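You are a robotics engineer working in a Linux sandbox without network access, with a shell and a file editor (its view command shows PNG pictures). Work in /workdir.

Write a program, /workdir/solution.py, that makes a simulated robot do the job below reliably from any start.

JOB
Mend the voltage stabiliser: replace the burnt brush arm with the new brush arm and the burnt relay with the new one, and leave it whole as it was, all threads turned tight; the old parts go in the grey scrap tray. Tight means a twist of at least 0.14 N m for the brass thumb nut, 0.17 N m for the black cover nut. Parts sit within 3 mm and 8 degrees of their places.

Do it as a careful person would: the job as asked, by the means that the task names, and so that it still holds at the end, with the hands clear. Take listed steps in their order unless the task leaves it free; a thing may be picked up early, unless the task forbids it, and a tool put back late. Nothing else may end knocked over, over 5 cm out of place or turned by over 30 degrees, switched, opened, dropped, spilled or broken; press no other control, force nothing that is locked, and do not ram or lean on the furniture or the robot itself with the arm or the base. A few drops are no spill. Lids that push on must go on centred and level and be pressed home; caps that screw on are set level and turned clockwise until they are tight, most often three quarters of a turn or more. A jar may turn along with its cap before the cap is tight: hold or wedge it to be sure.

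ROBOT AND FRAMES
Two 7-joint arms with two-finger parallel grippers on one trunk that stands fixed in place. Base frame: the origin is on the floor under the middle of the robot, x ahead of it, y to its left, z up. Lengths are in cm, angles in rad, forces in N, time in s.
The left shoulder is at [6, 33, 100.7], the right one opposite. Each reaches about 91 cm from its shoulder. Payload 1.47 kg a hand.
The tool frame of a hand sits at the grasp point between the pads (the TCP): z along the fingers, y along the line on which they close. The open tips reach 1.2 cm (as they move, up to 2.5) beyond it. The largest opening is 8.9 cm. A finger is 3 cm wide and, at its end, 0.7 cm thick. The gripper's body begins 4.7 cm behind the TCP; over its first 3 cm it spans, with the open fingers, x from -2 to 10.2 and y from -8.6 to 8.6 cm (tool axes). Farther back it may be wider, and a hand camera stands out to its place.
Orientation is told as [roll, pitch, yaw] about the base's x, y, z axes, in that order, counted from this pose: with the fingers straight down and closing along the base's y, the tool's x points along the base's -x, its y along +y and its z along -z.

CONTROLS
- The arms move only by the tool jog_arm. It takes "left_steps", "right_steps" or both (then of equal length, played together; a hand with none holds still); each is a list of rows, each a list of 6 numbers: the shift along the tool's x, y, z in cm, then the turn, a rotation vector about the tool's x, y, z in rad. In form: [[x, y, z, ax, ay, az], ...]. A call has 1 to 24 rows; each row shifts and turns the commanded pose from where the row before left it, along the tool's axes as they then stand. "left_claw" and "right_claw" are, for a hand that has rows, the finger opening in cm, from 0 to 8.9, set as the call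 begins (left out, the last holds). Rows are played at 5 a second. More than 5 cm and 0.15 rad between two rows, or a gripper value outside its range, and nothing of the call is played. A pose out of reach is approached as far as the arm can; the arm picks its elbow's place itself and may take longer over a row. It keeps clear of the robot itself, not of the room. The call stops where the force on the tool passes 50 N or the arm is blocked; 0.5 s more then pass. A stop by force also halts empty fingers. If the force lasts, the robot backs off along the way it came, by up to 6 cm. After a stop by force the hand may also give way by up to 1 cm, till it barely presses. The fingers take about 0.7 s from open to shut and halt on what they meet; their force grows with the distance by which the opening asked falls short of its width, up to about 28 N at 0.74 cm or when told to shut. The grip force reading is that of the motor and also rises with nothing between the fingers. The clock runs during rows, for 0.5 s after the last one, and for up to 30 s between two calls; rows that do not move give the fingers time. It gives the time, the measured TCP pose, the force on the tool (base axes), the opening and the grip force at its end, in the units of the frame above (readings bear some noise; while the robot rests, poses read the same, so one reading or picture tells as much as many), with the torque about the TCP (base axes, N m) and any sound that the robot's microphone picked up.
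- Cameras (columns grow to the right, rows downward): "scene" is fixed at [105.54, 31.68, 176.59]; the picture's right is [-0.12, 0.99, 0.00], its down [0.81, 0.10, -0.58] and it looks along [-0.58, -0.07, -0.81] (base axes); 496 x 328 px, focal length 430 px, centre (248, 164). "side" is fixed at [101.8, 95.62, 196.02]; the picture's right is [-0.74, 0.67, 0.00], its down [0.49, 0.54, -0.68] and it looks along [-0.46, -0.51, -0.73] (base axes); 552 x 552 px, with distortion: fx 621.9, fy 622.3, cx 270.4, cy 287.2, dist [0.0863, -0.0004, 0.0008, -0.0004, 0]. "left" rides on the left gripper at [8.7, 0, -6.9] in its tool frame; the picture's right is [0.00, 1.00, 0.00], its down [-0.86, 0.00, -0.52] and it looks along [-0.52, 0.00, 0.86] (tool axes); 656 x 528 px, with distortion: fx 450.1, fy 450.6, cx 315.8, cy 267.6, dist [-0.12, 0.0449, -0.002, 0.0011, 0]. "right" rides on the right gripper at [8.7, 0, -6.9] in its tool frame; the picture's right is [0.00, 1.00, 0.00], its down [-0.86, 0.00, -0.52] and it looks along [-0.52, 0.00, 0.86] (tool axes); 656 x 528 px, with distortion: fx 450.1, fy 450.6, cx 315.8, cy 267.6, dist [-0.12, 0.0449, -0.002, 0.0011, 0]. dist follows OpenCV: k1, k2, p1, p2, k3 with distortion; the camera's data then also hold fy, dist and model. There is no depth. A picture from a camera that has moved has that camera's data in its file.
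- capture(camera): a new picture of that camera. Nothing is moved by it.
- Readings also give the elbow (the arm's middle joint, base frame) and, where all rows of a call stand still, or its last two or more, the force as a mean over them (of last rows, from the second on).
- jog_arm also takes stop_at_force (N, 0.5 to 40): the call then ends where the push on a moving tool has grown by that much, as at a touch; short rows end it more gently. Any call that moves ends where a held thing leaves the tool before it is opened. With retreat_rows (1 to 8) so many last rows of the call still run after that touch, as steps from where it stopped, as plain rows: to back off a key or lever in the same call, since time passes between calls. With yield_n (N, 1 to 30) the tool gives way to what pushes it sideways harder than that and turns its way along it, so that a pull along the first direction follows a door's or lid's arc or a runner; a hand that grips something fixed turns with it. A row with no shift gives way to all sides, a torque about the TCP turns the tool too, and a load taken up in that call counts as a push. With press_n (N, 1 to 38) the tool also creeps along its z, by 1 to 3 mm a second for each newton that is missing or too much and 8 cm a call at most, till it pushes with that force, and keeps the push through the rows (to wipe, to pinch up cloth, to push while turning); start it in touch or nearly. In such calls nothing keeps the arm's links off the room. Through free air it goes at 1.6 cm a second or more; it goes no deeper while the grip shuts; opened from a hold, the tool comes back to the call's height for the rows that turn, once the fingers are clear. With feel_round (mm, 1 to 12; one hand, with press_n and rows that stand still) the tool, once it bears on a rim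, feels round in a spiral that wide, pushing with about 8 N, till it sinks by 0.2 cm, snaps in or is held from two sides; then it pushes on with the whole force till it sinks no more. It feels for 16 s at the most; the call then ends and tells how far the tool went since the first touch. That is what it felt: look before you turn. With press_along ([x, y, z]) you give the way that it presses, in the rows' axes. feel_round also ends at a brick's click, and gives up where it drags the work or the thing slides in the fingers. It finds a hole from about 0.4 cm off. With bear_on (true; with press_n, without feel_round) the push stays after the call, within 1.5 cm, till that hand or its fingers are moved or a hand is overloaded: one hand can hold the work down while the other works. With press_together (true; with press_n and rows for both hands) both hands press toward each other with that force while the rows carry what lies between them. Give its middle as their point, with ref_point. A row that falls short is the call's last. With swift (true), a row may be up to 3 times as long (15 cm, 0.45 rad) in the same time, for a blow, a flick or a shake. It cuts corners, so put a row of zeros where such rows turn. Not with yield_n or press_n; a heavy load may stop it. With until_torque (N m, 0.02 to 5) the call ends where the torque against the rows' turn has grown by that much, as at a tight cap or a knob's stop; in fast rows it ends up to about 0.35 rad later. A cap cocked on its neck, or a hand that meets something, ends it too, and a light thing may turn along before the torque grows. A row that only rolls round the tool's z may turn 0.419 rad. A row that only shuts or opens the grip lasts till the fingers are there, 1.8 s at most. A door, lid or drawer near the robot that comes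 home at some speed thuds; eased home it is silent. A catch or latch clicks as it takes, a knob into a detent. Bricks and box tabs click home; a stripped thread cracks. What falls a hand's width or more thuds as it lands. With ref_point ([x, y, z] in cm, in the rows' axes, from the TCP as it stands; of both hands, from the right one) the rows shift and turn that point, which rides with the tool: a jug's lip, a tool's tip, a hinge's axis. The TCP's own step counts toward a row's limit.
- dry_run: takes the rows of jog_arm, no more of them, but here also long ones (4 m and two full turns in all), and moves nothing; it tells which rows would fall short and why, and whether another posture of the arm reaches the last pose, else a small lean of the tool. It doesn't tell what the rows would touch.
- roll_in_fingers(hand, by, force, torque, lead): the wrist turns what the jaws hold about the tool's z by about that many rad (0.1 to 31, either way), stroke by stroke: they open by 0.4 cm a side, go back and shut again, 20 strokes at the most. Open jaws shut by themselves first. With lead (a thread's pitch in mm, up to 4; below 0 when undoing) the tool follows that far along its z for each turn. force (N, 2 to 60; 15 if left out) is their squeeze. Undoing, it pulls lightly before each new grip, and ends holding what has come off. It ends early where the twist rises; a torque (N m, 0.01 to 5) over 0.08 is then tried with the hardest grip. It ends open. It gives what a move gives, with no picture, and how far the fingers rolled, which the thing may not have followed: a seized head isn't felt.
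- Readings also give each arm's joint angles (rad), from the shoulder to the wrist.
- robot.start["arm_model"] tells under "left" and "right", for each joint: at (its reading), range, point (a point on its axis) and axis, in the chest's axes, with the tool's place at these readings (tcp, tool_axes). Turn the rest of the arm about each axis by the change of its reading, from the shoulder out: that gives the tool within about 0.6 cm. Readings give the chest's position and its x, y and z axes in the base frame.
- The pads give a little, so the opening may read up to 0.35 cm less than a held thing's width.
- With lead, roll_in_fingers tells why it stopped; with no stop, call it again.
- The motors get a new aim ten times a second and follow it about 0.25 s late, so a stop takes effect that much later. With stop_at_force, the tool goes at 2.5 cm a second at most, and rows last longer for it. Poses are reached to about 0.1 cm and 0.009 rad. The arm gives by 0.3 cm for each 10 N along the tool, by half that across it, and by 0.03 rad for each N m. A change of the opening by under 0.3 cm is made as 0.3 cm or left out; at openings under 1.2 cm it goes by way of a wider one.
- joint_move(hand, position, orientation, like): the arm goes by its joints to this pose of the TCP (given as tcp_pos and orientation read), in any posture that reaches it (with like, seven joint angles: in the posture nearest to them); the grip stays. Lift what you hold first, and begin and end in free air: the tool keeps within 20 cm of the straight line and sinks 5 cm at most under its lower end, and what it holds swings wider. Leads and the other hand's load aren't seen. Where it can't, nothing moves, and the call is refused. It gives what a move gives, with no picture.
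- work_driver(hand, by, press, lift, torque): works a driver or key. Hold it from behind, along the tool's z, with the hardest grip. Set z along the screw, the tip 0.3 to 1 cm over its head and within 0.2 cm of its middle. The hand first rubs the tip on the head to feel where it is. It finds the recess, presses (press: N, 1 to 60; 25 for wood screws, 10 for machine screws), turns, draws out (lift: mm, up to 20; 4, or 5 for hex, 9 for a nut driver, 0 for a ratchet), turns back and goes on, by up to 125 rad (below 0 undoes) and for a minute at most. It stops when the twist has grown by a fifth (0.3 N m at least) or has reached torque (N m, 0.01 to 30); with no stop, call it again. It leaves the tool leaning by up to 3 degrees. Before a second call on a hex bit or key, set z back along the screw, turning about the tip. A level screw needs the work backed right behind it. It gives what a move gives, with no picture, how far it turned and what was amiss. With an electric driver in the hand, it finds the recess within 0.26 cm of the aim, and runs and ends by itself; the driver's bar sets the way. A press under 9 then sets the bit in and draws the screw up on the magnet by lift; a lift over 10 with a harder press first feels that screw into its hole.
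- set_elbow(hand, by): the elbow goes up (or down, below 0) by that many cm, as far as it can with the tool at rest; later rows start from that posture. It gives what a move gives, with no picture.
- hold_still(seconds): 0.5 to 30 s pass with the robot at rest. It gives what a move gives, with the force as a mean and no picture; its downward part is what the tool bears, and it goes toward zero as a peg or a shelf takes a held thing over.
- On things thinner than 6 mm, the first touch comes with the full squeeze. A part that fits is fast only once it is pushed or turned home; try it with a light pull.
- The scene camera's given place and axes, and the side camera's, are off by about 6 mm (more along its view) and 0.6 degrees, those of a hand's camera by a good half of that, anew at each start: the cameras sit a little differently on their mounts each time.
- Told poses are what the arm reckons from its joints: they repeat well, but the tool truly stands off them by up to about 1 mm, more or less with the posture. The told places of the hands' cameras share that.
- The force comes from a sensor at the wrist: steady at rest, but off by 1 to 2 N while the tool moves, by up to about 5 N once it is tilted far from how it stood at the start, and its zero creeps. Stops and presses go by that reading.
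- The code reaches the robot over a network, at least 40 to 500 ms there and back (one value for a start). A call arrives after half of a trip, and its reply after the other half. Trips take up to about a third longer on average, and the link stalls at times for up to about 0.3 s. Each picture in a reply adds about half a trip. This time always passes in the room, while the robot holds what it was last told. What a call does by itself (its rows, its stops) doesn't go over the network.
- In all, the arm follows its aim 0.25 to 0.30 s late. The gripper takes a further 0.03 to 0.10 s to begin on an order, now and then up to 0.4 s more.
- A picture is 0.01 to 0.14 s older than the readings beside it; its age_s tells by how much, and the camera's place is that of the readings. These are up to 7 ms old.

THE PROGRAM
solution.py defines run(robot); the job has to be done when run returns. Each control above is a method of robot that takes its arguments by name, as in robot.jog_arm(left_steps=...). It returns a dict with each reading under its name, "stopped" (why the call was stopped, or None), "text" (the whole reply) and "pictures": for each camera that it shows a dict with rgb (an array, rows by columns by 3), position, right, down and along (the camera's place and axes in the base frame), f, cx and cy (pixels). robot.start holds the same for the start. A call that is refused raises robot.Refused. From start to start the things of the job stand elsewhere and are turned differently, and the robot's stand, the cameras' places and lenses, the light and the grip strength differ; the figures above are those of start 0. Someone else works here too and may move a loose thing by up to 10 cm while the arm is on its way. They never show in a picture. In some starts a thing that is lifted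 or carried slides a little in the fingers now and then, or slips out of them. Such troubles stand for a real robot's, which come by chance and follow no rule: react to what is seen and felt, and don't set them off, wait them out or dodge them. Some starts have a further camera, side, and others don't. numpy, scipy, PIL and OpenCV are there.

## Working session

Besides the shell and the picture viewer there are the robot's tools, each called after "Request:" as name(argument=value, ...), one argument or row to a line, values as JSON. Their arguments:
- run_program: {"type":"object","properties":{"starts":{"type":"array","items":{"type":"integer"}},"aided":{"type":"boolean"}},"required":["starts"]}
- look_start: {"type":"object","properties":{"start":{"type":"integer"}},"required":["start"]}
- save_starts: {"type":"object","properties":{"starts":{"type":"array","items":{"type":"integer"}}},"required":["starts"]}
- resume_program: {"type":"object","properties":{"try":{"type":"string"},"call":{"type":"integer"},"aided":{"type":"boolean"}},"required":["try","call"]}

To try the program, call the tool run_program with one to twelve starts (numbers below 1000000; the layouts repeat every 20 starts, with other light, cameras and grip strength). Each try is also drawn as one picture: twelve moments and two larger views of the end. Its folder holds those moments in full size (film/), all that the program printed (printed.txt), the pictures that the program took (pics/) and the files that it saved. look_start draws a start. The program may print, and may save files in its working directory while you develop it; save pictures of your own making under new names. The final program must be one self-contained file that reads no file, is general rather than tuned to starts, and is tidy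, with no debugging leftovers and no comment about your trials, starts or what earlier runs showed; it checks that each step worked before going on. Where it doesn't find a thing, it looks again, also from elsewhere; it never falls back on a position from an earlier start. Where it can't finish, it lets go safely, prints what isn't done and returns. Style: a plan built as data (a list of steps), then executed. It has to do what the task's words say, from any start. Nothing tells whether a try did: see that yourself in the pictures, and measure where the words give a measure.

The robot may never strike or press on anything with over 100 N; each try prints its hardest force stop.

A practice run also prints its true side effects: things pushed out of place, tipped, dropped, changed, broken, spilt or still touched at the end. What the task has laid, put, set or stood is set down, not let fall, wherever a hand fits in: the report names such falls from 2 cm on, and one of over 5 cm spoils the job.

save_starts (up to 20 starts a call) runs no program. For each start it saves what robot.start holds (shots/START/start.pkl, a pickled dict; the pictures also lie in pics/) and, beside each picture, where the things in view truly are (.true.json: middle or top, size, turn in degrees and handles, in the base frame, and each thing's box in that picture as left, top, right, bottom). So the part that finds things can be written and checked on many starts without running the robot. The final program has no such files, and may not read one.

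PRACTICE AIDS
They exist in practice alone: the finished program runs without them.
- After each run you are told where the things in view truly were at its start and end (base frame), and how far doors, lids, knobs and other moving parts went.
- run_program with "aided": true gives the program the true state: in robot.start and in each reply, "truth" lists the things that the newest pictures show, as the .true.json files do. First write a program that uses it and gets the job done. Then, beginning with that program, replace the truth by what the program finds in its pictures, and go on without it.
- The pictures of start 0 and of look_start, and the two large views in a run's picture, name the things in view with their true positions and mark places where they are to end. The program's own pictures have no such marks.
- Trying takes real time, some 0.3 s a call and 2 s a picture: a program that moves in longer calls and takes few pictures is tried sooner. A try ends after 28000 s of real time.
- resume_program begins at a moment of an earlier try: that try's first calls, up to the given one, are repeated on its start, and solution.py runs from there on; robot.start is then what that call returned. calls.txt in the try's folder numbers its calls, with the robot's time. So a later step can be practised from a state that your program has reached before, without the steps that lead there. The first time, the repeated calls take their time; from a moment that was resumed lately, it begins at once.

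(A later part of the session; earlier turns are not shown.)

View /workdir/pics/m.png

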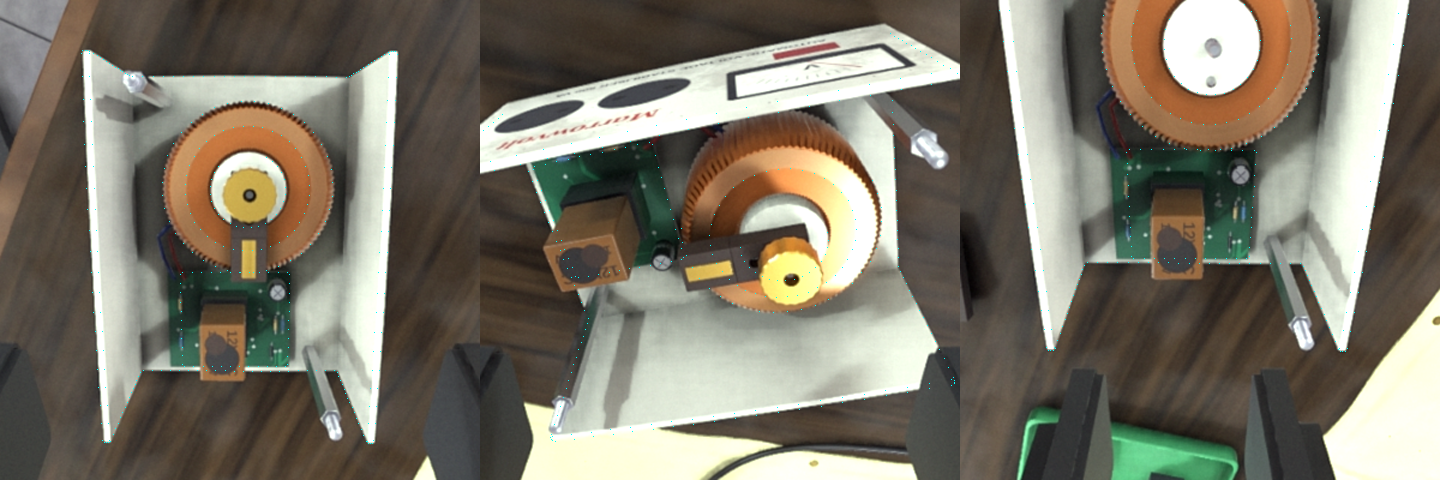

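```bash
cd /workdir; wc -l src/* dev/*.py; cat src/a_head.py src/b_vision.py
```

```text
   156 src/a_head.py
   329 src/b_vision.py
    93 src/c_things.py
   128 src/d_hand.py
   499 src/e_job.py
    85 dev/base.py
    12 dev/build.py
    21 dev/e1.py
    25 dev/e2.py
    12 dev/e3.py
    70 dev/e4.py
    52 dev/e5.py
    37 dev/e6.py
    56 dev/e7.py
    16 dev/g1.py
    23 dev/g2.py
    32 dev/g3.py
    15 dev/g4.py
    12 dev/g5.py
    15 dev/g6.py
    17 dev/g7.py
     4 dev/hdr.py
    21 dev/k2.py
    62 dev/kin.py
    10 dev/mont.py
    14 dev/mp.py
    80 dev/off.py
    78 dev/spy.py
   160 dev/t.py
   301 dev/vis.py
  2435 total
"""Mends the voltage stabiliser: a new brush arm and a new relay, the burnt ones in the scrap tray.

The left hand does the work and measures everything by fitting edge models to the pictures of its
camera. The right hand holds the chassis down while the relay is pulled. Lengths are in cm.
"""
from collections import namedtuple

import cv2
import numpy as np
from scipy.ndimage import gaussian_filter1d
from scipy.spatial.transform import Rotation


class Trouble(Exception):
    """A step did not go as planned."""


# ---------------------------------------------------------------- frames and kinematics

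DOWN = np.diag([-1.0, 1.0, -1.0])


def rot(v):
    """The rotation matrix of a rotation vector."""
    return cv2.Rodrigues(np.asarray(v, float))[0]


def rotvec(R):
    return Rotation.from_matrix(R).as_rotvec()


def rot_z(a):
    c, s = np.cos(a), np.sin(a)
    return np.array([[c, -s, 0], [s, c, 0], [0, 0, 1.0]])


def wrap(a, period=2 * np.pi):
    return (a + period / 2) % period - period / 2


def length(v):
    return float(np.linalg.norm(v))


class Pose:
    """A rigid frame: its origin p and its axes R."""

    def __init__(self, p, R=None):
        self.p = np.array(p, float)
        self.R = np.eye(3) if R is None else np.array(R, float)

    def __matmul__(self, other):
        if isinstance(other, Pose):
            return Pose(self @ other.p, self.R @ other.R)
        return np.asarray(other, float) @ self.R.T + self.p

    def inverse(self):
        return Pose(-self.R.T @ self.p, self.R.T)

    def shifted(self, by):
        return Pose(self.p + by, self.R)

    def raised(self, by):
        return self.shifted([0, 0, by])

    def at_height(self, z):
        return self.raised(z - self.p[2])

    def turned(self, yaw):
        """The frame after a turn about the vertical through its origin."""
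        return Pose(self.p, rot_z(yaw) @ self.R)

    def nudged(self, step):
        """The frame after a shift and a turn along its own axes."""
        return Pose(self @ step[:3], self.R @ rot(step[3:]))

    def away(self, other):
        """The level distance to another frame."""
        return length((self.p - other.p)[:2])

    @property
    def yaw(self):
        return np.arctan2(self.R[1, 0], self.R[0, 0])

    @property
    def tilt(self):
        return np.arccos(np.clip(self.R[2, 2], -1, 1))


def upright(x, y, z, yaw=0.0):
    return Pose([x, y, z], rot_z(yaw))


def pointing_down(x, y, z, yaw=0.0):
    """A tool pose with the fingers straight down; its camera looks towards `yaw`."""
    return Pose([x, y, z], rot_z(yaw) @ DOWN)


def leaning(bearing, tilt, roll=0.0):
    """Tool axes with the fingers tilted out of the vertical towards a bearing."""
    return rot_z(bearing) @ rot([0, -tilt, 0]) @ DOWN @ rot_z(roll)


class Linkage:
    """Kinematics of one arm, from the robot's own arm model."""

    def __init__(self, model, chest):
        self.at = np.array(model["at"])
        self.limits = np.array(model["range"])
        self.points = np.array(model["point"]) + chest
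        self.axes = np.array(model["axis"])
        self.axes /= np.linalg.norm(self.axes, axis=1)[:, None]
        self.tcp = np.array(model["tcp"]) + chest
        self.tool = np.array(model["tool_axes"]).T
        self.shoulder = self.points[0]
        self.sign = np.sign(self.axes[0, 2])

    def forward(self, q):
        R, t, points, axes = np.eye(3), np.zeros(3), [], []
        for p, a, d in zip(self.points, self.axes, np.asarray(q) - self.at):
            points.append(R @ p + t)
            axes.append(R @ a)
            step = rot(a * d)
            t = t + R @ (p - step @ p)
            R = R @ step
        return R @ self.tcp + t, R @ self.tool, np.array(points), np.array(axes)

    def bearing(self, p):
        return np.arctan2(p[1] - self.shoulder[1], p[0] - self.shoulder[0])

    def solve(self, pose):
        """Joint angles for a pose with the elbow up, or None where there are none."""
        p, R = pose.p, pose.R
        bearing = self.bearing(p - 24.7 * R[:, 2])
        lean = np.arctan2(R[:, 2] @ rot_z(bearing)[:, 0], -R[2, 2])
        q = np.array([self.sign * bearing, 0.3, 0, 1.9, 0, 1.1 - lean, 0])
        _, now, _, axes = self.forward(q)
        q[6] = np.arctan2(np.cross(now[:, 0], R[:, 0]) @ axes[6], now[:, 0] @ R[:, 0])
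        free = [0, 1, 3, 4, 5, 6]
        for _ in range(40):
            at, now, points, axes = self.forward(q)
            error = np.r_[(p - at) / 30, cv2.Rodrigues(R @ now.T)[0].ravel()]
            if np.abs(error).max() < 5e-4:
                q[6] = wrap(q[6])
                return q
            J = np.c_[np.cross(axes, at - points) / 30, axes][free].T
            q[free] += np.clip(np.linalg.solve(J.T @ J + 1e-4 * np.eye(6), J.T @ error), -0.4, 0.4)
            q[3] = np.clip(q[3], 0.5, 3.1)
        return None

    def ease(self, pose):
        """How far the joints stay from their limits, and the elbow from straight; below 0: out of reach."""
        q = self.solve(pose)
        if q is None:
            return -1.0
        return min((q - self.limits[:, 0]).min(), (self.limits[:, 1] - q).min(), q[3] - 0.5)


# ---------------------------------------------------------------- pictures


def ramp(value, low, high):
    return np.clip((value - low) / (high - low), 0, 1)


def cue_picture(name, rgb):
    """How much each pixel looks like a material, from 0 to 1."""
    r, g, b = cv2.split(rgb)
    total = r + g + b + 40
    warm, yellow = (r - g) / total, (g - b) / total
    least, most = np.minimum(np.minimum(r, g), b), np.maximum(np.maximum(r, g), b)
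    if name == "red":
        return ramp(warm - 1.5 * np.maximum(yellow, 0), 0.02, 0.22)
    if name == "green":
        return ramp(np.minimum(-warm, yellow + 0.04), 0.02, 0.13)
    if name == "yellow":
        return ramp(np.minimum(yellow, 2 * warm + 0.14), 0.09, 0.22)
    if name == "brown":
        return ramp(warm + yellow, 0.13, 0.28)
    if name == "cool":
        return ramp(warm + yellow, 0.09, 0.01) * ramp(-warm, 0.14, 0.06)
    if name == "white":
        return ramp(np.log(least + 8), 3.9, 5.1) * ramp(least / (most + 1), 0.5, 0.75)
    if name == "dark":
        return ramp(np.log(most + 8), 5.1, 4.3)
    if name == "wood":
        return ramp(warm + yellow, 0.01, 0.04) * ramp(warm, 0.2, 0.15) * ramp(total, 460, 380)
    raise KeyError(name)


def block(x, y, z):
    """The eight corners of a box that is given by its three ranges."""
    return np.array([[a, b, c] for a in x for b in y for c in z], float)


def tip_reach(opening):
    """How far the finger tips stand beyond the TCP."""
    return float(np.interp(opening, [0, 1.3, 2.3, 3.5, 5, 7, 8.9], [2.5, 2.55, 2.56, 2.5, 2.33, 1.9, 1.25]))


def finger_blocks(opening, side):
    """Convex bodies, in tool axes, that enclose one finger and its link."""
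    tip, inner = tip_reach(opening), opening / 2
    pad = block((-1.6, 1.6), side * (inner + np.array([-0.03, 0.8])), (tip + 0.1, tip - 4.2))
    back = block((-1.6, 1.6), side * (inner + np.array([0.3, 1.5])), (tip - 1.2, tip - 4.2))
    joint = block((-1.9, 1.9), side * (inner + np.array([0.3, 2.3])), (tip - 3.3, tip - 4.2))
    link = block((-1.9, 1.9), side * (inner + np.array([0.3, 4.6])), (-4.7,))
    return pad, back, np.r_[joint, link]


class View:
    """One picture with its camera; `mount` corrects the camera's told place, and `gain` its colours."""

    def __init__(self, picture, mount=None, gain=1.0):
        self.rgb = (np.asarray(picture["rgb"]) * gain).astype(np.float32)
        u, _, vt = np.linalg.svd(np.array([picture[k] for k in ("right", "down", "along")], float).T)
        self.told = Pose(picture["position"], u @ vt)
        self.focal = np.array([picture["f"], picture.get("fy", picture["f"])])
        self.centre = np.array([picture["cx"], picture["cy"]])
        self.dist = np.array(picture.get("dist", np.zeros(5)), float)
        self.mount = np.zeros(6) if mount is None else mount
        self.tool = None
        self.cues = {}
        self.clear = np.zeros(self.rgb.shape[:2], np.uint8)
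        self.clear[3:-3, 3:-3] = 1

    @property
    def camera(self):
        return self.told.nudged(self.mount)

    def hide(self, corners):
        """Leaves out the part of the picture that a convex body covers."""
        cv2.fillConvexPoly(self.clear, cv2.convexHull(self.project(corners).astype(np.int32)), 0)
        return self

    def hide_fingers(self, tool, opening):
        self.tool = tool
        for side in (-1, 1):
            for corners in finger_blocks(opening, side):
                self.hide(tool @ corners)
        return self

    def project(self, points, camera=None):
        camera = camera or self.camera
        local = (points - camera.p) @ camera.R
        depth = np.maximum(local[..., 2], 0.5)
        x, y = np.clip(local[..., 0] / depth, -1.3, 1.3), np.clip(local[..., 1] / depth, -1.3, 1.3)
        k1, k2, p1, p2, k3 = self.dist
        r2 = x * x + y * y
        gain = 1 + r2 * (k1 + r2 * (k2 + r2 * k3))
        bent = [x * gain + 2 * p1 * x * y + p2 * (r2 + 2 * x * x),
                y * gain + 2 * p2 * x * y + p1 * (r2 + 2 * y * y)]
        return np.stack(bent, -1) * self.focal + self.centre

    def cue(self, name):
        """The picture of a material; "-name" gives its opposite."""
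        if name not in self.cues:
            self.cues[name] = (1 - self.cue(name[1:]) if name[0] == "-"
                               else cue_picture(name, cv2.GaussianBlur(self.rgb, (0, 0), 0.8)))
        return self.cues[name]

    @staticmethod
    def sample(picture, pixels):
        grid = pixels.reshape(-1, 2).astype(np.float32)
        grid = np.pad(grid, ((0, 1024 - len(grid) % 1024), (0, 0))).reshape(-1, 1024, 2)
        values = cv2.remap(picture, grid, None, cv2.INTER_LINEAR, borderMode=cv2.BORDER_REPLICATE)
        values = values.reshape(-1, *picture.shape[2:])[:pixels.size // 2]
        return values.reshape(pixels.shape[:-1] + picture.shape[2:])

    def sees(self, pixels):
        return self.sample(self.clear, pixels) > 0

    def materials(self, cues, pixels):
        """For each sample (the last axis but one), how much its pixel looks like its material."""
        values = np.zeros(pixels.shape[:-1])
        for cue in set(cues) - {""}:
            values[..., cues == cue] = self.sample(self.cue(cue), pixels[..., cues == cue, :])
        return values


# ---------------------------------------------------------------- edge models


class Samples:
    """Points on a thing, each with a tangent, the side that is outside, and a material.

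    On an edge, the material is the one that lies inside ("": any contrast). A sample with `facing`
    counts only while that direction faces the camera, and none counts behind one of the `solids`.
    """

    def __init__(self, *pieces, solids=()):
        self.pieces, self.solids = pieces, solids
        self.points, self.tangents, self.outward, self.facing, self.cue = (
            np.concatenate(column) for column in zip(*pieces))

    def shown(self, view, pose):
        towards = pose.inverse() @ view.camera.p - self.points
        shown = np.sum(towards * self.facing, 1) >= 0
        for corners in self.solids:
            ends = (corners[[0, -1], None] - self.points) / (towards + 1e-9)
            enters, leaves = ends.min(0).max(1), ends.max(0).min(1)
            shown &= (enters > leaves) | (enters < 0.01)
        return shown


def spots(cue, *points, facing=(0, 0, 0), tangent=(0, 0, 0), outward=(0, 0, 0)):
    def each(v):
        return np.tile(np.array(v, float), (len(points), 1))
    return np.array(points, float), each(tangent), each(outward), each(facing), np.array([cue] * len(points), object)


def edge(a, b, outward, cue="", facing=(0, 0, 0), gap=0.2):
    a, b = np.array(a, float), np.array(b, float)
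    span = length(b - a)
    margin = min(0.12 / span, 0.2)
    points = a + np.linspace(margin, 1 - margin, max(3, int(span / gap)))[:, None] * (b - a)
    return spots(cue, *points, facing=facing, tangent=(b - a) / span, outward=outward)


def rectangle(x, y, z, cue="", facing=0, gap=0.2, corner=0.0):
    """A level rectangle; with `facing` 1 only its near sides count, with -1 its far sides."""
    (x0, x1), (y0, y1) = x, y
    sides = [((x0 + corner, y0), (x1 - corner, y0), (0, -1, 0)), ((x0 + corner, y1), (x1 - corner, y1), (0, 1, 0)),
             ((x0, y0 + corner), (x0, y1 - corner), (-1, 0, 0)), ((x1, y0 + corner), (x1, y1 - corner), (1, 0, 0))]
    return [edge((*a, z), (*b, z), out, cue, facing * np.array(out), gap) for a, b, out in sides]


def circle(x, y, z, radius, cue="", facing=0, count=32):
    """A level circle; with `facing` 1 only its near half counts, with -1 its far half."""
    a = (np.arange(count) + 0.5) * 2 * np.pi / count
    outward = np.c_[np.cos(a), np.sin(a), 0 * a]
    return ([x, y, z] + radius * outward, np.c_[-np.sin(a), np.cos(a), 0 * a], outward,
            facing * outward, np.array([cue] * count, object))


def trace(view, edges, pose, reach):
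    """Looks across each visible edge sample for the edge in the picture.

    Gives the samples' indices, the pixels found, the normals and the edges' strengths.
    """
    pixels = view.project(pose @ edges.points)
    index = np.flatnonzero(edges.shown(view, pose) & view.sees(pixels))
    if not len(index):
        return index, np.zeros((0, 2)), np.zeros((0, 2)), np.zeros(0)
    points, pixels, cues = edges.points[index], pixels[index], edges.cue[index]
    along = view.project(pose @ (points + 0.05 * edges.tangents[index])) - pixels
    along /= np.linalg.norm(along, axis=1)[:, None] + 1e-9
    normals = along[:, ::-1] * [1, -1]
    outside = view.project(pose @ (points + 0.05 * edges.outward[index])) - pixels
    normals *= np.where(np.sum(normals * outside, 1) < 0, -1, 1)[:, None]
    offsets = np.arange(-reach - 2, reach + 2.01, 0.5)
    grid = pixels[:, None] + offsets[:, None] * normals[:, None]
    colours = sum(view.sample(view.rgb, grid + k * along[:, None]) for k in (-1.3, 0, 1.3)) / 3
    colours = gaussian_filter1d(colours, 1.2, axis=1)
    slope = np.linalg.norm(colours[:, 2:] - colours[:, :-2], axis=2)
    strength = slope / (np.linalg.norm(colours[:, 1:-1], axis=2) + 60)
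    material = np.pad(view.materials(cues, grid.swapaxes(0, 1)).T, ((0, 0), (3, 3)), mode="edge")
    merit = np.minimum(strength, 0.1) + 0.1 * strength
    merit *= np.clip(0.25 + 1.5 * (material[:, :-8] - material[:, 8:]), 0, 1)
    peak = np.zeros_like(slope, bool)
    peak[:, 1:-1] = (slope[:, 1:-1] > slope[:, :-2]) & (slope[:, 1:-1] >= slope[:, 2:])
    inner = offsets[1:-1]
    merit *= peak * (np.abs(inner) <= reach) * view.sees(grid[:, 1:-1]) / (1 + (inner / reach) ** 2)
    best = np.clip(merit.argmax(1), 1, len(inner) - 2)
    rows = np.arange(len(index))
    before, top, after = (slope[rows, best + k] for k in (-1, 0, 1))
    shift = inner[best] + 0.25 * np.clip((before - after) / np.minimum(before - 2 * top + after, -1e-6), -1, 1)
    weight = ramp(strength[rows, best], 0.008, 0.04) * (merit[rows, best] > 0)
    return index, pixels + shift[:, None] * normals, normals, weight


def fit(views, edges, pose, free=(0, 1, 5), reaches=(8, 5, 3, 2), axes=None, calibrate=False):
    """Moves an edge model onto the edges in the views.

    `free` lists the shifts (0 to 2) and turns (3 to 5) that may change, along the base's axes or
    the given ones. With `calibrate` the views' camera mount is corrected along with it.
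    Gives the pose, how well edges support it (from 0 to 1, mostly by its least certain direction),
    and the share of the samples that is visible.
    """
    free = list(free)
    axes = np.eye(3) if axes is None else axes
    count = len(free) + 6 * calibrate
    scale = np.where(np.r_[free, np.arange(6 * calibrate)] < 3, 1.0, 0.1)

    def moved(x):
        step = np.zeros(6)
        step[free] = x[:len(free)]
        return Pose(pose.p + axes @ step[:3], rot(axes @ step[3:]) @ pose.R)

    def misses(x):
        thing, gaps = moved(x), []
        for view, (index, found, normals, _) in zip(views, traces):
            camera = view.told.nudged(view.mount + (x[-6:] if calibrate else 0))
            gaps.append(np.sum(normals * (view.project(thing @ edges.points[index], camera) - found), 1))
        return np.concatenate(gaps)

    for reach in reaches:
        traces = [trace(view, edges, pose, reach) for view in views]
        strength = np.concatenate([t[3] for t in traces])
        if strength.sum() < 6:
            return pose, 0.0, 0.0
        base = misses(np.zeros(count))
        J = np.array([(misses(step) - base) / 1e-3 for step in np.diag(scale) * 1e-3]).T
        x = np.zeros(count)
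        for spread in np.geomspace(reach, max(0.5, reach / 6), 6):
            weight = strength / (1 + ((base + J @ x) / spread) ** 2) ** 2
            x = -np.linalg.solve(J.T @ (J * weight[:, None]) + 2.0 * np.eye(count), J.T @ (weight * base))
        pose = moved(x * scale)
        if calibrate:
            views[0].mount += (x * scale)[-6:]
    hits = np.minimum(2 * strength, 1) * (np.abs(base + J @ x) < 1.2)
    J = J[:, [k for k, axis in enumerate(free) if axis in (0, 1, 5)]]
    total = J.T @ J
    total += 0.01 * np.diag(np.diag(total)) + 1e-6 * np.eye(len(total))
    total[:2, :2] += 0.004 * np.trace(total[:2, :2]) * np.eye(2)
    weakest = np.linalg.eigvals(np.linalg.solve(total, J.T @ (J * hits[:, None]))).real.min()
    return pose, 0.7 * weakest + 0.3 * hits.mean(), len(hits) / sum(edges.shown(view, pose).sum() for view in views)


def likeness(view, marks, pose, shifts=np.zeros((1, 3)), seen=0.0):
    """How well the materials match a thing at a pose and at shifts of it, from -1 to 1."""
    pixels = view.project(pose @ marks.points + shifts[:, None])
    shown = marks.shown(view, pose)
    counted = view.sees(pixels) & shown
    values = (2 * view.materials(marks.cue, pixels) - 1) * counted
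    groups = [(marks.cue == cue) & shown for cue in set(marks.cue)]
    scores = [(values[:, g].sum(1) + 0.2) / (np.maximum(counted[:, g].sum(1), seen * g.sum()) + 0.5) for g in groups]
    return (np.mean(scores, 0) + np.min(scores, 0)) / 2


def search(view, shape, seed, span, keep=6):
    """The likeliest poses of a thing within a span of a seed, at the seed's height and slant."""
    step = shape.size / 9
    line = np.arange(-int(span / step), int(span / step) + 1) * step
    shifts = np.stack(np.meshgrid(line, line, [0.0]), -1).reshape(-1, 3)
    shifts = shifts[view.sees(view.project(seed.p + shifts)) | (np.linalg.norm(shifts, axis=1) < 2 * shape.size)]
    period = shape.period if seed.tilt < 0.05 else 2 * np.pi
    found = []
    for yaw in np.arange(0, max(period, 0.1) - 0.01, np.pi / 18):
        pose = seed.turned(yaw)
        score = likeness(view, shape.marks, pose, shifts, 0.8)
        found += [(score[k], pose.shifted(shifts[k])) for k in np.argsort(-score)[:60 if period == 0 else 8]]
    chosen = []
    for score, pose in sorted(found, key=lambda f: -f[0]):
        if score > 0 and all(pose.away(c) > 2.2 * step or length(rotvec(c.R.T @ pose.R)) > 0.3 for c in chosen):
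            chosen.append(pose)
        if len(chosen) == keep:
            break
    if period > np.pi:
        middle = shape.corners.mean(0)
        chosen += [pose.turned(np.pi).shifted(2 * (pose.R @ middle) * [1, 1, 0]) for pose in chosen[:3]]
    return chosen


def match(view, shape, starts, free=(0, 1, 5), slack=0.3, seen=0.3, axes=None):
    """The best fit from some starting poses that are off by about `slack`, with its grade from 0 to 1.

    The grade drops where less than the share `seen` of the thing is in the picture.
    """
    best = (None, 0.0)
    free = [axis for axis in free if axis != 5 or shape.period]
    for start in starts:
        reach = np.clip(slack * view.focal[0] / length(view.camera.p - start.p), 3, 24)
        pose, share, visible = fit([view], shape.edges, start, free, np.geomspace(reach, 2, 5).round(), axes)
        grade = share * min(visible / seen, 1) * ramp(likeness(view, shape.marks, pose)[0], -0.2, 0.5)
        if grade > best[1] and abs(pose.p[2] - start.p[2]) < max(1.5 * slack, 1):
            best = (pose, grade)
    return best


def around(pose, by):
    """A pose and four others beside it."""
    return [pose.shifted([x, y, 0]) for x, y in ((0, 0), (by, 0), (-by, 0), (0, by), (0, -by))]


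def grey_gain(pixels, level):
    """The gain for each colour that brings pixels of a grey thing to a neutral level."""
    return level / np.maximum(np.median(pixels, 0), 5)


def room_view(picture):
    """A view of a fixed camera, balanced on the grey floor and walls."""
    pixels = np.asarray(picture["rgb"], float).reshape(-1, 3)
    grey = pixels[(np.ptp(pixels, axis=1) < 0.2 * pixels.max(1)) & (pixels.max(1) > np.median(pixels.max(1)))]
    return View(picture, gain=grey_gain(grey, 170) if len(grey) else 1.0)
```

```bash
cd /workdir; cat src/c_things.py src/d_hand.py
```

```text
# ---------------------------------------------------------------- the things of the job

# A shape's frame lies at its foot, with x along its long side. `corners` enclose it, `size` is its
# radius, and it looks the same after a turn by `period` (0: after any turn).
Shape = namedtuple("Shape", "edges marks corners size period")

WALL_TOP, COVER_TOP, STUD_TOP = 8.8, 9.0, 10.2
PITCH = 0.1


def nut_shape(radius, height, cue):
    edges = Samples(circle(0, 0, height, radius, cue, -1), circle(0, 0, height, radius, "", 1, 12),
                    circle(0, 0, 0, radius, cue, 1, 20), circle(0, 0, height, 0.27, count=16))
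    marks = Samples(circle(0, 0, height, 0.7 * radius, cue, count=8), circle(0, 0, 0.4, radius, cue, 1, 6),
                    circle(0, 0, height, 1.35 * radius, "-" + cue, -1, 10),
                    circle(0, 0, 0, 1.35 * radius, "-" + cue, 1, 10))
    return Shape(edges, marks, block((-radius, radius), (-radius, radius), (0, height)), 1.8, 0)


def arm_shape(cue):
    edges = Samples(*rectangle((-0.9, 4), (-0.8, 0.8), 1, cue, -1), *rectangle((-0.9, 4), (-0.8, 0.8), 1, "", 1),
                    *rectangle((-0.9, 4), (-0.8, 0.8), 0, cue, 1, 0.4),
                    *rectangle((2.1, 3.8), (-0.3, 0.3), 1.02, "yellow", gap=0.12),
                    circle(0, 0, 1, 0.27, count=12), circle(1.2, 0, 1, 0.21, count=12))
    marks = Samples(spots(cue, *[(x, y, 1) for x in (-0.6, 0.6, 1.7, 3.6) for y in (-0.55, 0.55)]),
                    spots("-dark", (2.4, 0, 1), (3, 0, 1), (3.5, 0, 1)),
                    *rectangle((-1.4, 4.5), (-1.3, 1.3), 1, "-" + cue, -1, 1.5),
                    *rectangle((-1.4, 4.5), (-1.3, 1.3), 0, "-" + cue, 1, 1.5))
    return Shape(edges, marks, block((-0.9, 4), (-0.8, 0.8), (-0.6, 1)), 2.5, 2 * np.pi)


def relay_shape():
    x, y = (-1.4, 1.4), (-1.05, 1.05)
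    edges = Samples(*rectangle(x, y, 3.3, "brown", -1, 0.15), *rectangle(x, y, 3.3, "", 1, 0.15),
                    *rectangle(x, y, 0, "brown", 1, 0.15))
    marks = Samples(*rectangle((-1.2, 1.2), (-0.85, 0.85), 3.3, "brown", gap=1), *rectangle(x, y, 0.6, "brown", 1, 1),
                    *rectangle((-1.9, 1.9), (-1.55, 1.55), 3.3, "-brown", -1, 1),
                    *rectangle((-1.9, 1.9), (-1.55, 1.55), 0, "-brown", 1, 1))
    return Shape(edges, marks, block(x, y, (-0.8, 3.3)), 2.4, np.pi)


def tray_shape(half_x, half_y, height, cue):
    x, y = np.array([-half_x, half_x]), np.array([-half_y, half_y])
    edges = Samples(*rectangle(x, y, height, cue, -1, 0.3, 1), *rectangle(x, y, 0, cue, 1, 0.3, 1))
    marks = Samples(*rectangle(x * 0.82, y * 0.82, height / 2, cue, gap=3),
                    *rectangle(x * 1.18, y * 1.18, height, "-" + cue, -1, 3),
                    *rectangle(x * 1.18, y * 1.18, 0, "-" + cue, 1, 3))
    return Shape(edges, marks, block(x, y, (0, height)), 8.5, np.pi)


def cover_shape():
    x, y = (-8.55, 8.55), (-6.1, 6.1)
    edges = Samples(*rectangle(x, y, COVER_TOP, "red", gap=0.25, corner=0.3))
    marks = Samples(*rectangle((-7.4, 7.4), (-5, 5), COVER_TOP, "red", gap=3),
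                    spots("dark", (-2.5, 0, 12), (0, 0, 12), (2.5, 0, 12)),
                    *rectangle((-9.7, 9.7), (-7.2, 7.2), COVER_TOP, "-red", -1, 3),
                    spots("-red", *[(a, b, COVER_TOP) for a in (-6, 0, 6) for b in (-7.2, 7.2)]))
    return Shape(edges, marks, block(x, y, (0.8, 12)), 9.0, np.pi)


def chassis_shape():
    walls = [piece for y in ((-6, -5.7), (5.7, 6)) for piece in rectangle((-8.2, 8.2), y, WALL_TOP, "white", gap=0.45)]
    edges = Samples(*walls, circle(-2.6, 0.4, 5.02, 2.88, count=40), circle(-2.6, 0.4, 5.6, 1.7, "white", -1))
    marks = Samples(circle(-2.6, 0.4, 5, 3.1, "brown", count=10), circle(-2.6, 0.4, 5, 4.9, "-brown", -1, 12),
                    spots("white", *[(a, b, 7.5) for a in (-7, -3.5, 0, 3.5, 7) for b in (-5.85, 5.85)]),
                    *rectangle((-9.4, 9.4), (-7, 7), WALL_TOP, "-white", -1, 3))
    return Shape(edges, marks, block((-8.2, 8.2), (-6, 6), (0, STUD_TOP)), 7.0, 2 * np.pi)


BLACK_NUT, BRASS_NUT, RELAY = nut_shape(1.17, 1.6, "cool"), nut_shape(1.08, 1.5, "brown"), relay_shape()
SHAPES = {"cover": cover_shape(), "chassis": chassis_shape(),
          "spares tray": tray_shape(5.5, 7, 1.6, "green"), "scrap tray": tray_shape(6.5, 5.5, 2.8, "cool"),
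          "first cover nut": BLACK_NUT, "second cover nut": BLACK_NUT, "brass nut": BRASS_NUT,
          "burnt arm": arm_shape("dark"), "new arm": arm_shape("white"), "burnt relay": RELAY, "new relay": RELAY}

# Where the parts belong: the thing that bears them, and their place on it.
SEATS = {"cover": ("chassis", upright(0, 0, 0)),
         "first cover nut": ("cover", upright(7, 4, COVER_TOP)),
         "second cover nut": ("cover", upright(-7, -4, COVER_TOP)),
         "brass nut": ("chassis", upright(-2.6, 0.4, 6.6)),
         "burnt arm": ("chassis", upright(-2.6, 0.4, 5.6)), "new arm": ("chassis", upright(-2.6, 0.4, 5.6)),
         "burnt relay": ("chassis", upright(4.8, -0.8, 3.3)), "new relay": ("chassis", upright(4.8, -0.8, 3.3))}

# How the parts are held: the tool's pose in their frame, their width there, and the opening around them.
Grip = namedtuple("Grip", "pose width opening")
BLACK_GRIP, ARM_GRIP = Grip(pointing_down(0, 0, 2.85), 2.35, 3.4), Grip(pointing_down(1, 0, 2.78), 1.6, 2.7)
RELAY_GRIP = Grip(pointing_down(0, 0, 3.6, -np.pi / 2), 2.8, 3.8)
GRIPS = {"cover": Grip(pointing_down(0, 0, 12.7), 1.4, 3.4),
         "first cover nut": BLACK_GRIP, "second cover nut": BLACK_GRIP,
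         "brass nut": Grip(pointing_down(0, 0, 2.82), 2.15, 3.2),
         "burnt arm": ARM_GRIP, "new arm": ARM_GRIP, "burnt relay": RELAY_GRIP, "new relay": RELAY_GRIP}


# ---------------------------------------------------------------- a hand

STILL = [0.0] * 6
ARM_SPAN = 71.0  # from the shoulder to the wrist, with the elbow still bent
STROKE = 2.6  # how far the wrist rolls to either side


class Hand:
    """One arm with its gripper and its camera."""

    def __init__(self, robot, side):
        self.robot, self.side = robot, side
        self.linkage = Linkage(robot.start["arm_model"][side], np.array(robot.start["chest position"]))
        self.mount = np.zeros(6)
        self.read(robot.start)
        first = View(robot.start["pictures"][side])
        self.lens = self.pose.inverse() @ first.told
        backs = block((-0.8, 0.8), (self.opening / 2 + 0.5, self.opening / 2 + 0.7), tip_reach(self.opening) - np.array([1.5, 3]))
        pixels = first.project(self.pose @ np.r_[backs, backs * [1, -1, 1]])
        self.gain = grey_gain(first.sample(cv2.blur(first.rgb, (7, 7)), pixels), 50)

    def read(self, reply):
        own = {key[len(self.side) + 1:]: value for key, value in reply.items() if key.startswith(self.side + "_")}
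        self.pose = Pose(own["tcp_pos"], Rotation.from_euler("xyz", own["orientation"]).as_matrix() @ DOWN)
        self.force = np.array(own.get("mean force", own["contact_force"]))
        self.torque = np.array(own["wrist_torque"])
        self.opening = own["width"]
        self.twist = self.linkage.sign * own["joint angles"][6]
        return reply.get("stopped")

    def view(self):
        """A new picture, with the hand's own fingers left out."""
        view = View(self.robot.capture(camera=self.side)["pictures"][self.side], self.mount, self.gain)
        return view.hide_fingers(view.told @ self.lens.inverse(), self.opening)

    def overreach(self, pose):
        """By how much a pose lies beyond the arm's comfortable reach."""
        return length(pose @ [0, 0, -24.7] - self.linkage.shoulder) - ARM_SPAN

    def within_reach(self, pose):
        """The pose, drawn towards the shoulder as far as it has to be."""
        inward = -0.25 * rot_z(self.linkage.bearing(pose.p))[:, 0]
        for _ in range(200):
            if self.overreach(pose) > 0:
                pose = pose.shifted(inward)
        return pose

    def twist_at(self, pose):
        """How far the wrist is rolled, clockwise, at a pose whose fingers point about down."""
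        return wrap(self.linkage.bearing(pose.p) - np.arctan2(pose.R[0, 1] * -1, pose.R[1, 1]) + np.pi)

    def down_at(self, p, twist=0.0):
        """The pose with the fingers straight down and the wrist rolled by `twist`."""
        return pointing_down(*p, self.linkage.bearing(p) + np.pi - twist)

    def jog(self, rows, claw=None, **options):
        """Plays rows, and tells why they were stopped, if they were."""
        if claw is not None:
            options[self.side + "_claw"] = float(claw)
        rows = np.asarray(rows, float).tolist()
        for first in range(0, len(rows), 24):
            stopped = self.read(self.robot.jog_arm(**{self.side + "_steps": rows[first:first + 24]}, **options))
            if stopped:
                return stopped
        return None

    def rows_to(self, goal, pace, spin=0.0):
        """Rows along a straight line; of the ways to roll there, the one nearest to `spin`."""
        start = self.pose
        change = start.R.T @ goal.R
        roll = np.arctan2(change[1, 0] - change[0, 1], change[0, 0] + change[1, 1])
        roll = spin + wrap(roll - spin)
        swing = rotvec(change @ rot_z(-roll))
        count = int(max(length(goal.p - start.p) / pace, np.hypot(roll, length(swing)) / 0.145)) + 1
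        way = [Pose(start.p + s * (goal.p - start.p), start.R @ rot(s * swing) @ rot_z(s * roll))
               for s in np.linspace(0, 1, count + 1)]
        steps = [a.inverse() @ b for a, b in zip(way, way[1:])]
        return [np.r_[step.p, rotvec(step.R)] for step in steps]

    def move(self, goal, claw=None, pace=3.0, spin=0.0):
        """Goes straight to a pose through free air."""
        stopped = self.jog(self.rows_to(goal, pace, spin) + [STILL], claw)
        if stopped or length(goal.p - self.pose.p) > 1.5:
            raise Trouble(f"the {self.side} hand did not get through ({stopped or 'out of reach'})")

    def cross(self, goal, claw=None):
        """Like move, with the wrist rolling the way for which it has room."""
        swing = wrap(self.linkage.bearing(goal.p) - self.linkage.bearing(self.pose.p))
        self.move(goal, claw, spin=self.twist_at(goal) - self.twist - swing)

    def swing(self, goal):
        """Goes to a pose by the joints, ending with the elbow up."""
        joints = self.linkage.solve(goal)
        if joints is None:
            raise Trouble(f"the {self.side} hand cannot reach its place")
        orientation = Rotation.from_matrix(goal.R @ DOWN).as_euler("xyz")
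        stopped = self.read(self.robot.joint_move(hand=self.side, position=goal.p.tolist(),
                                                  orientation=orientation.tolist(), like=joints.tolist()))
        if stopped:
            raise Trouble(f"the {self.side} hand did not get through ({stopped})")

    def feel(self, goal, force=3.0, pace=0.15):
        """Goes straight towards a pose until it touches something, and tells whether it did."""
        return self.jog(self.rows_to(goal, pace), stop_at_force=force) is not None

    def settle(self, goal, tolerance=0.03):
        """Works off what is left of the way to a pose."""
        for gain in (0.9, 0.7, 0.6, 0.5, 0.5):
            step = self.pose.inverse() @ goal
            turn = rotvec(step.R)
            if length(step.p[:2]) < tolerance and abs(step.p[2]) < 2 * tolerance and length(turn) < 0.004:
                return
            self.jog([gain * np.r_[step.p, turn]])

    def claw(self, opening):
        self.jog([STILL], opening)

    def roll(self, angle, lead=0.0, pace=0.415, then=(), **options):
        """Rolls clockwise about the fingers' axis, advancing by `lead` for each turn."""
        count = int(abs(angle) / pace) + 1
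        return self.jog([[0, 0, lead * angle / count / (2 * np.pi), 0, 0, angle / count]] * count + list(then), **options)

    def weigh(self):
        """The upward force on the tool at rest."""
        self.jog([STILL] * 3)
        return self.force[2]
```

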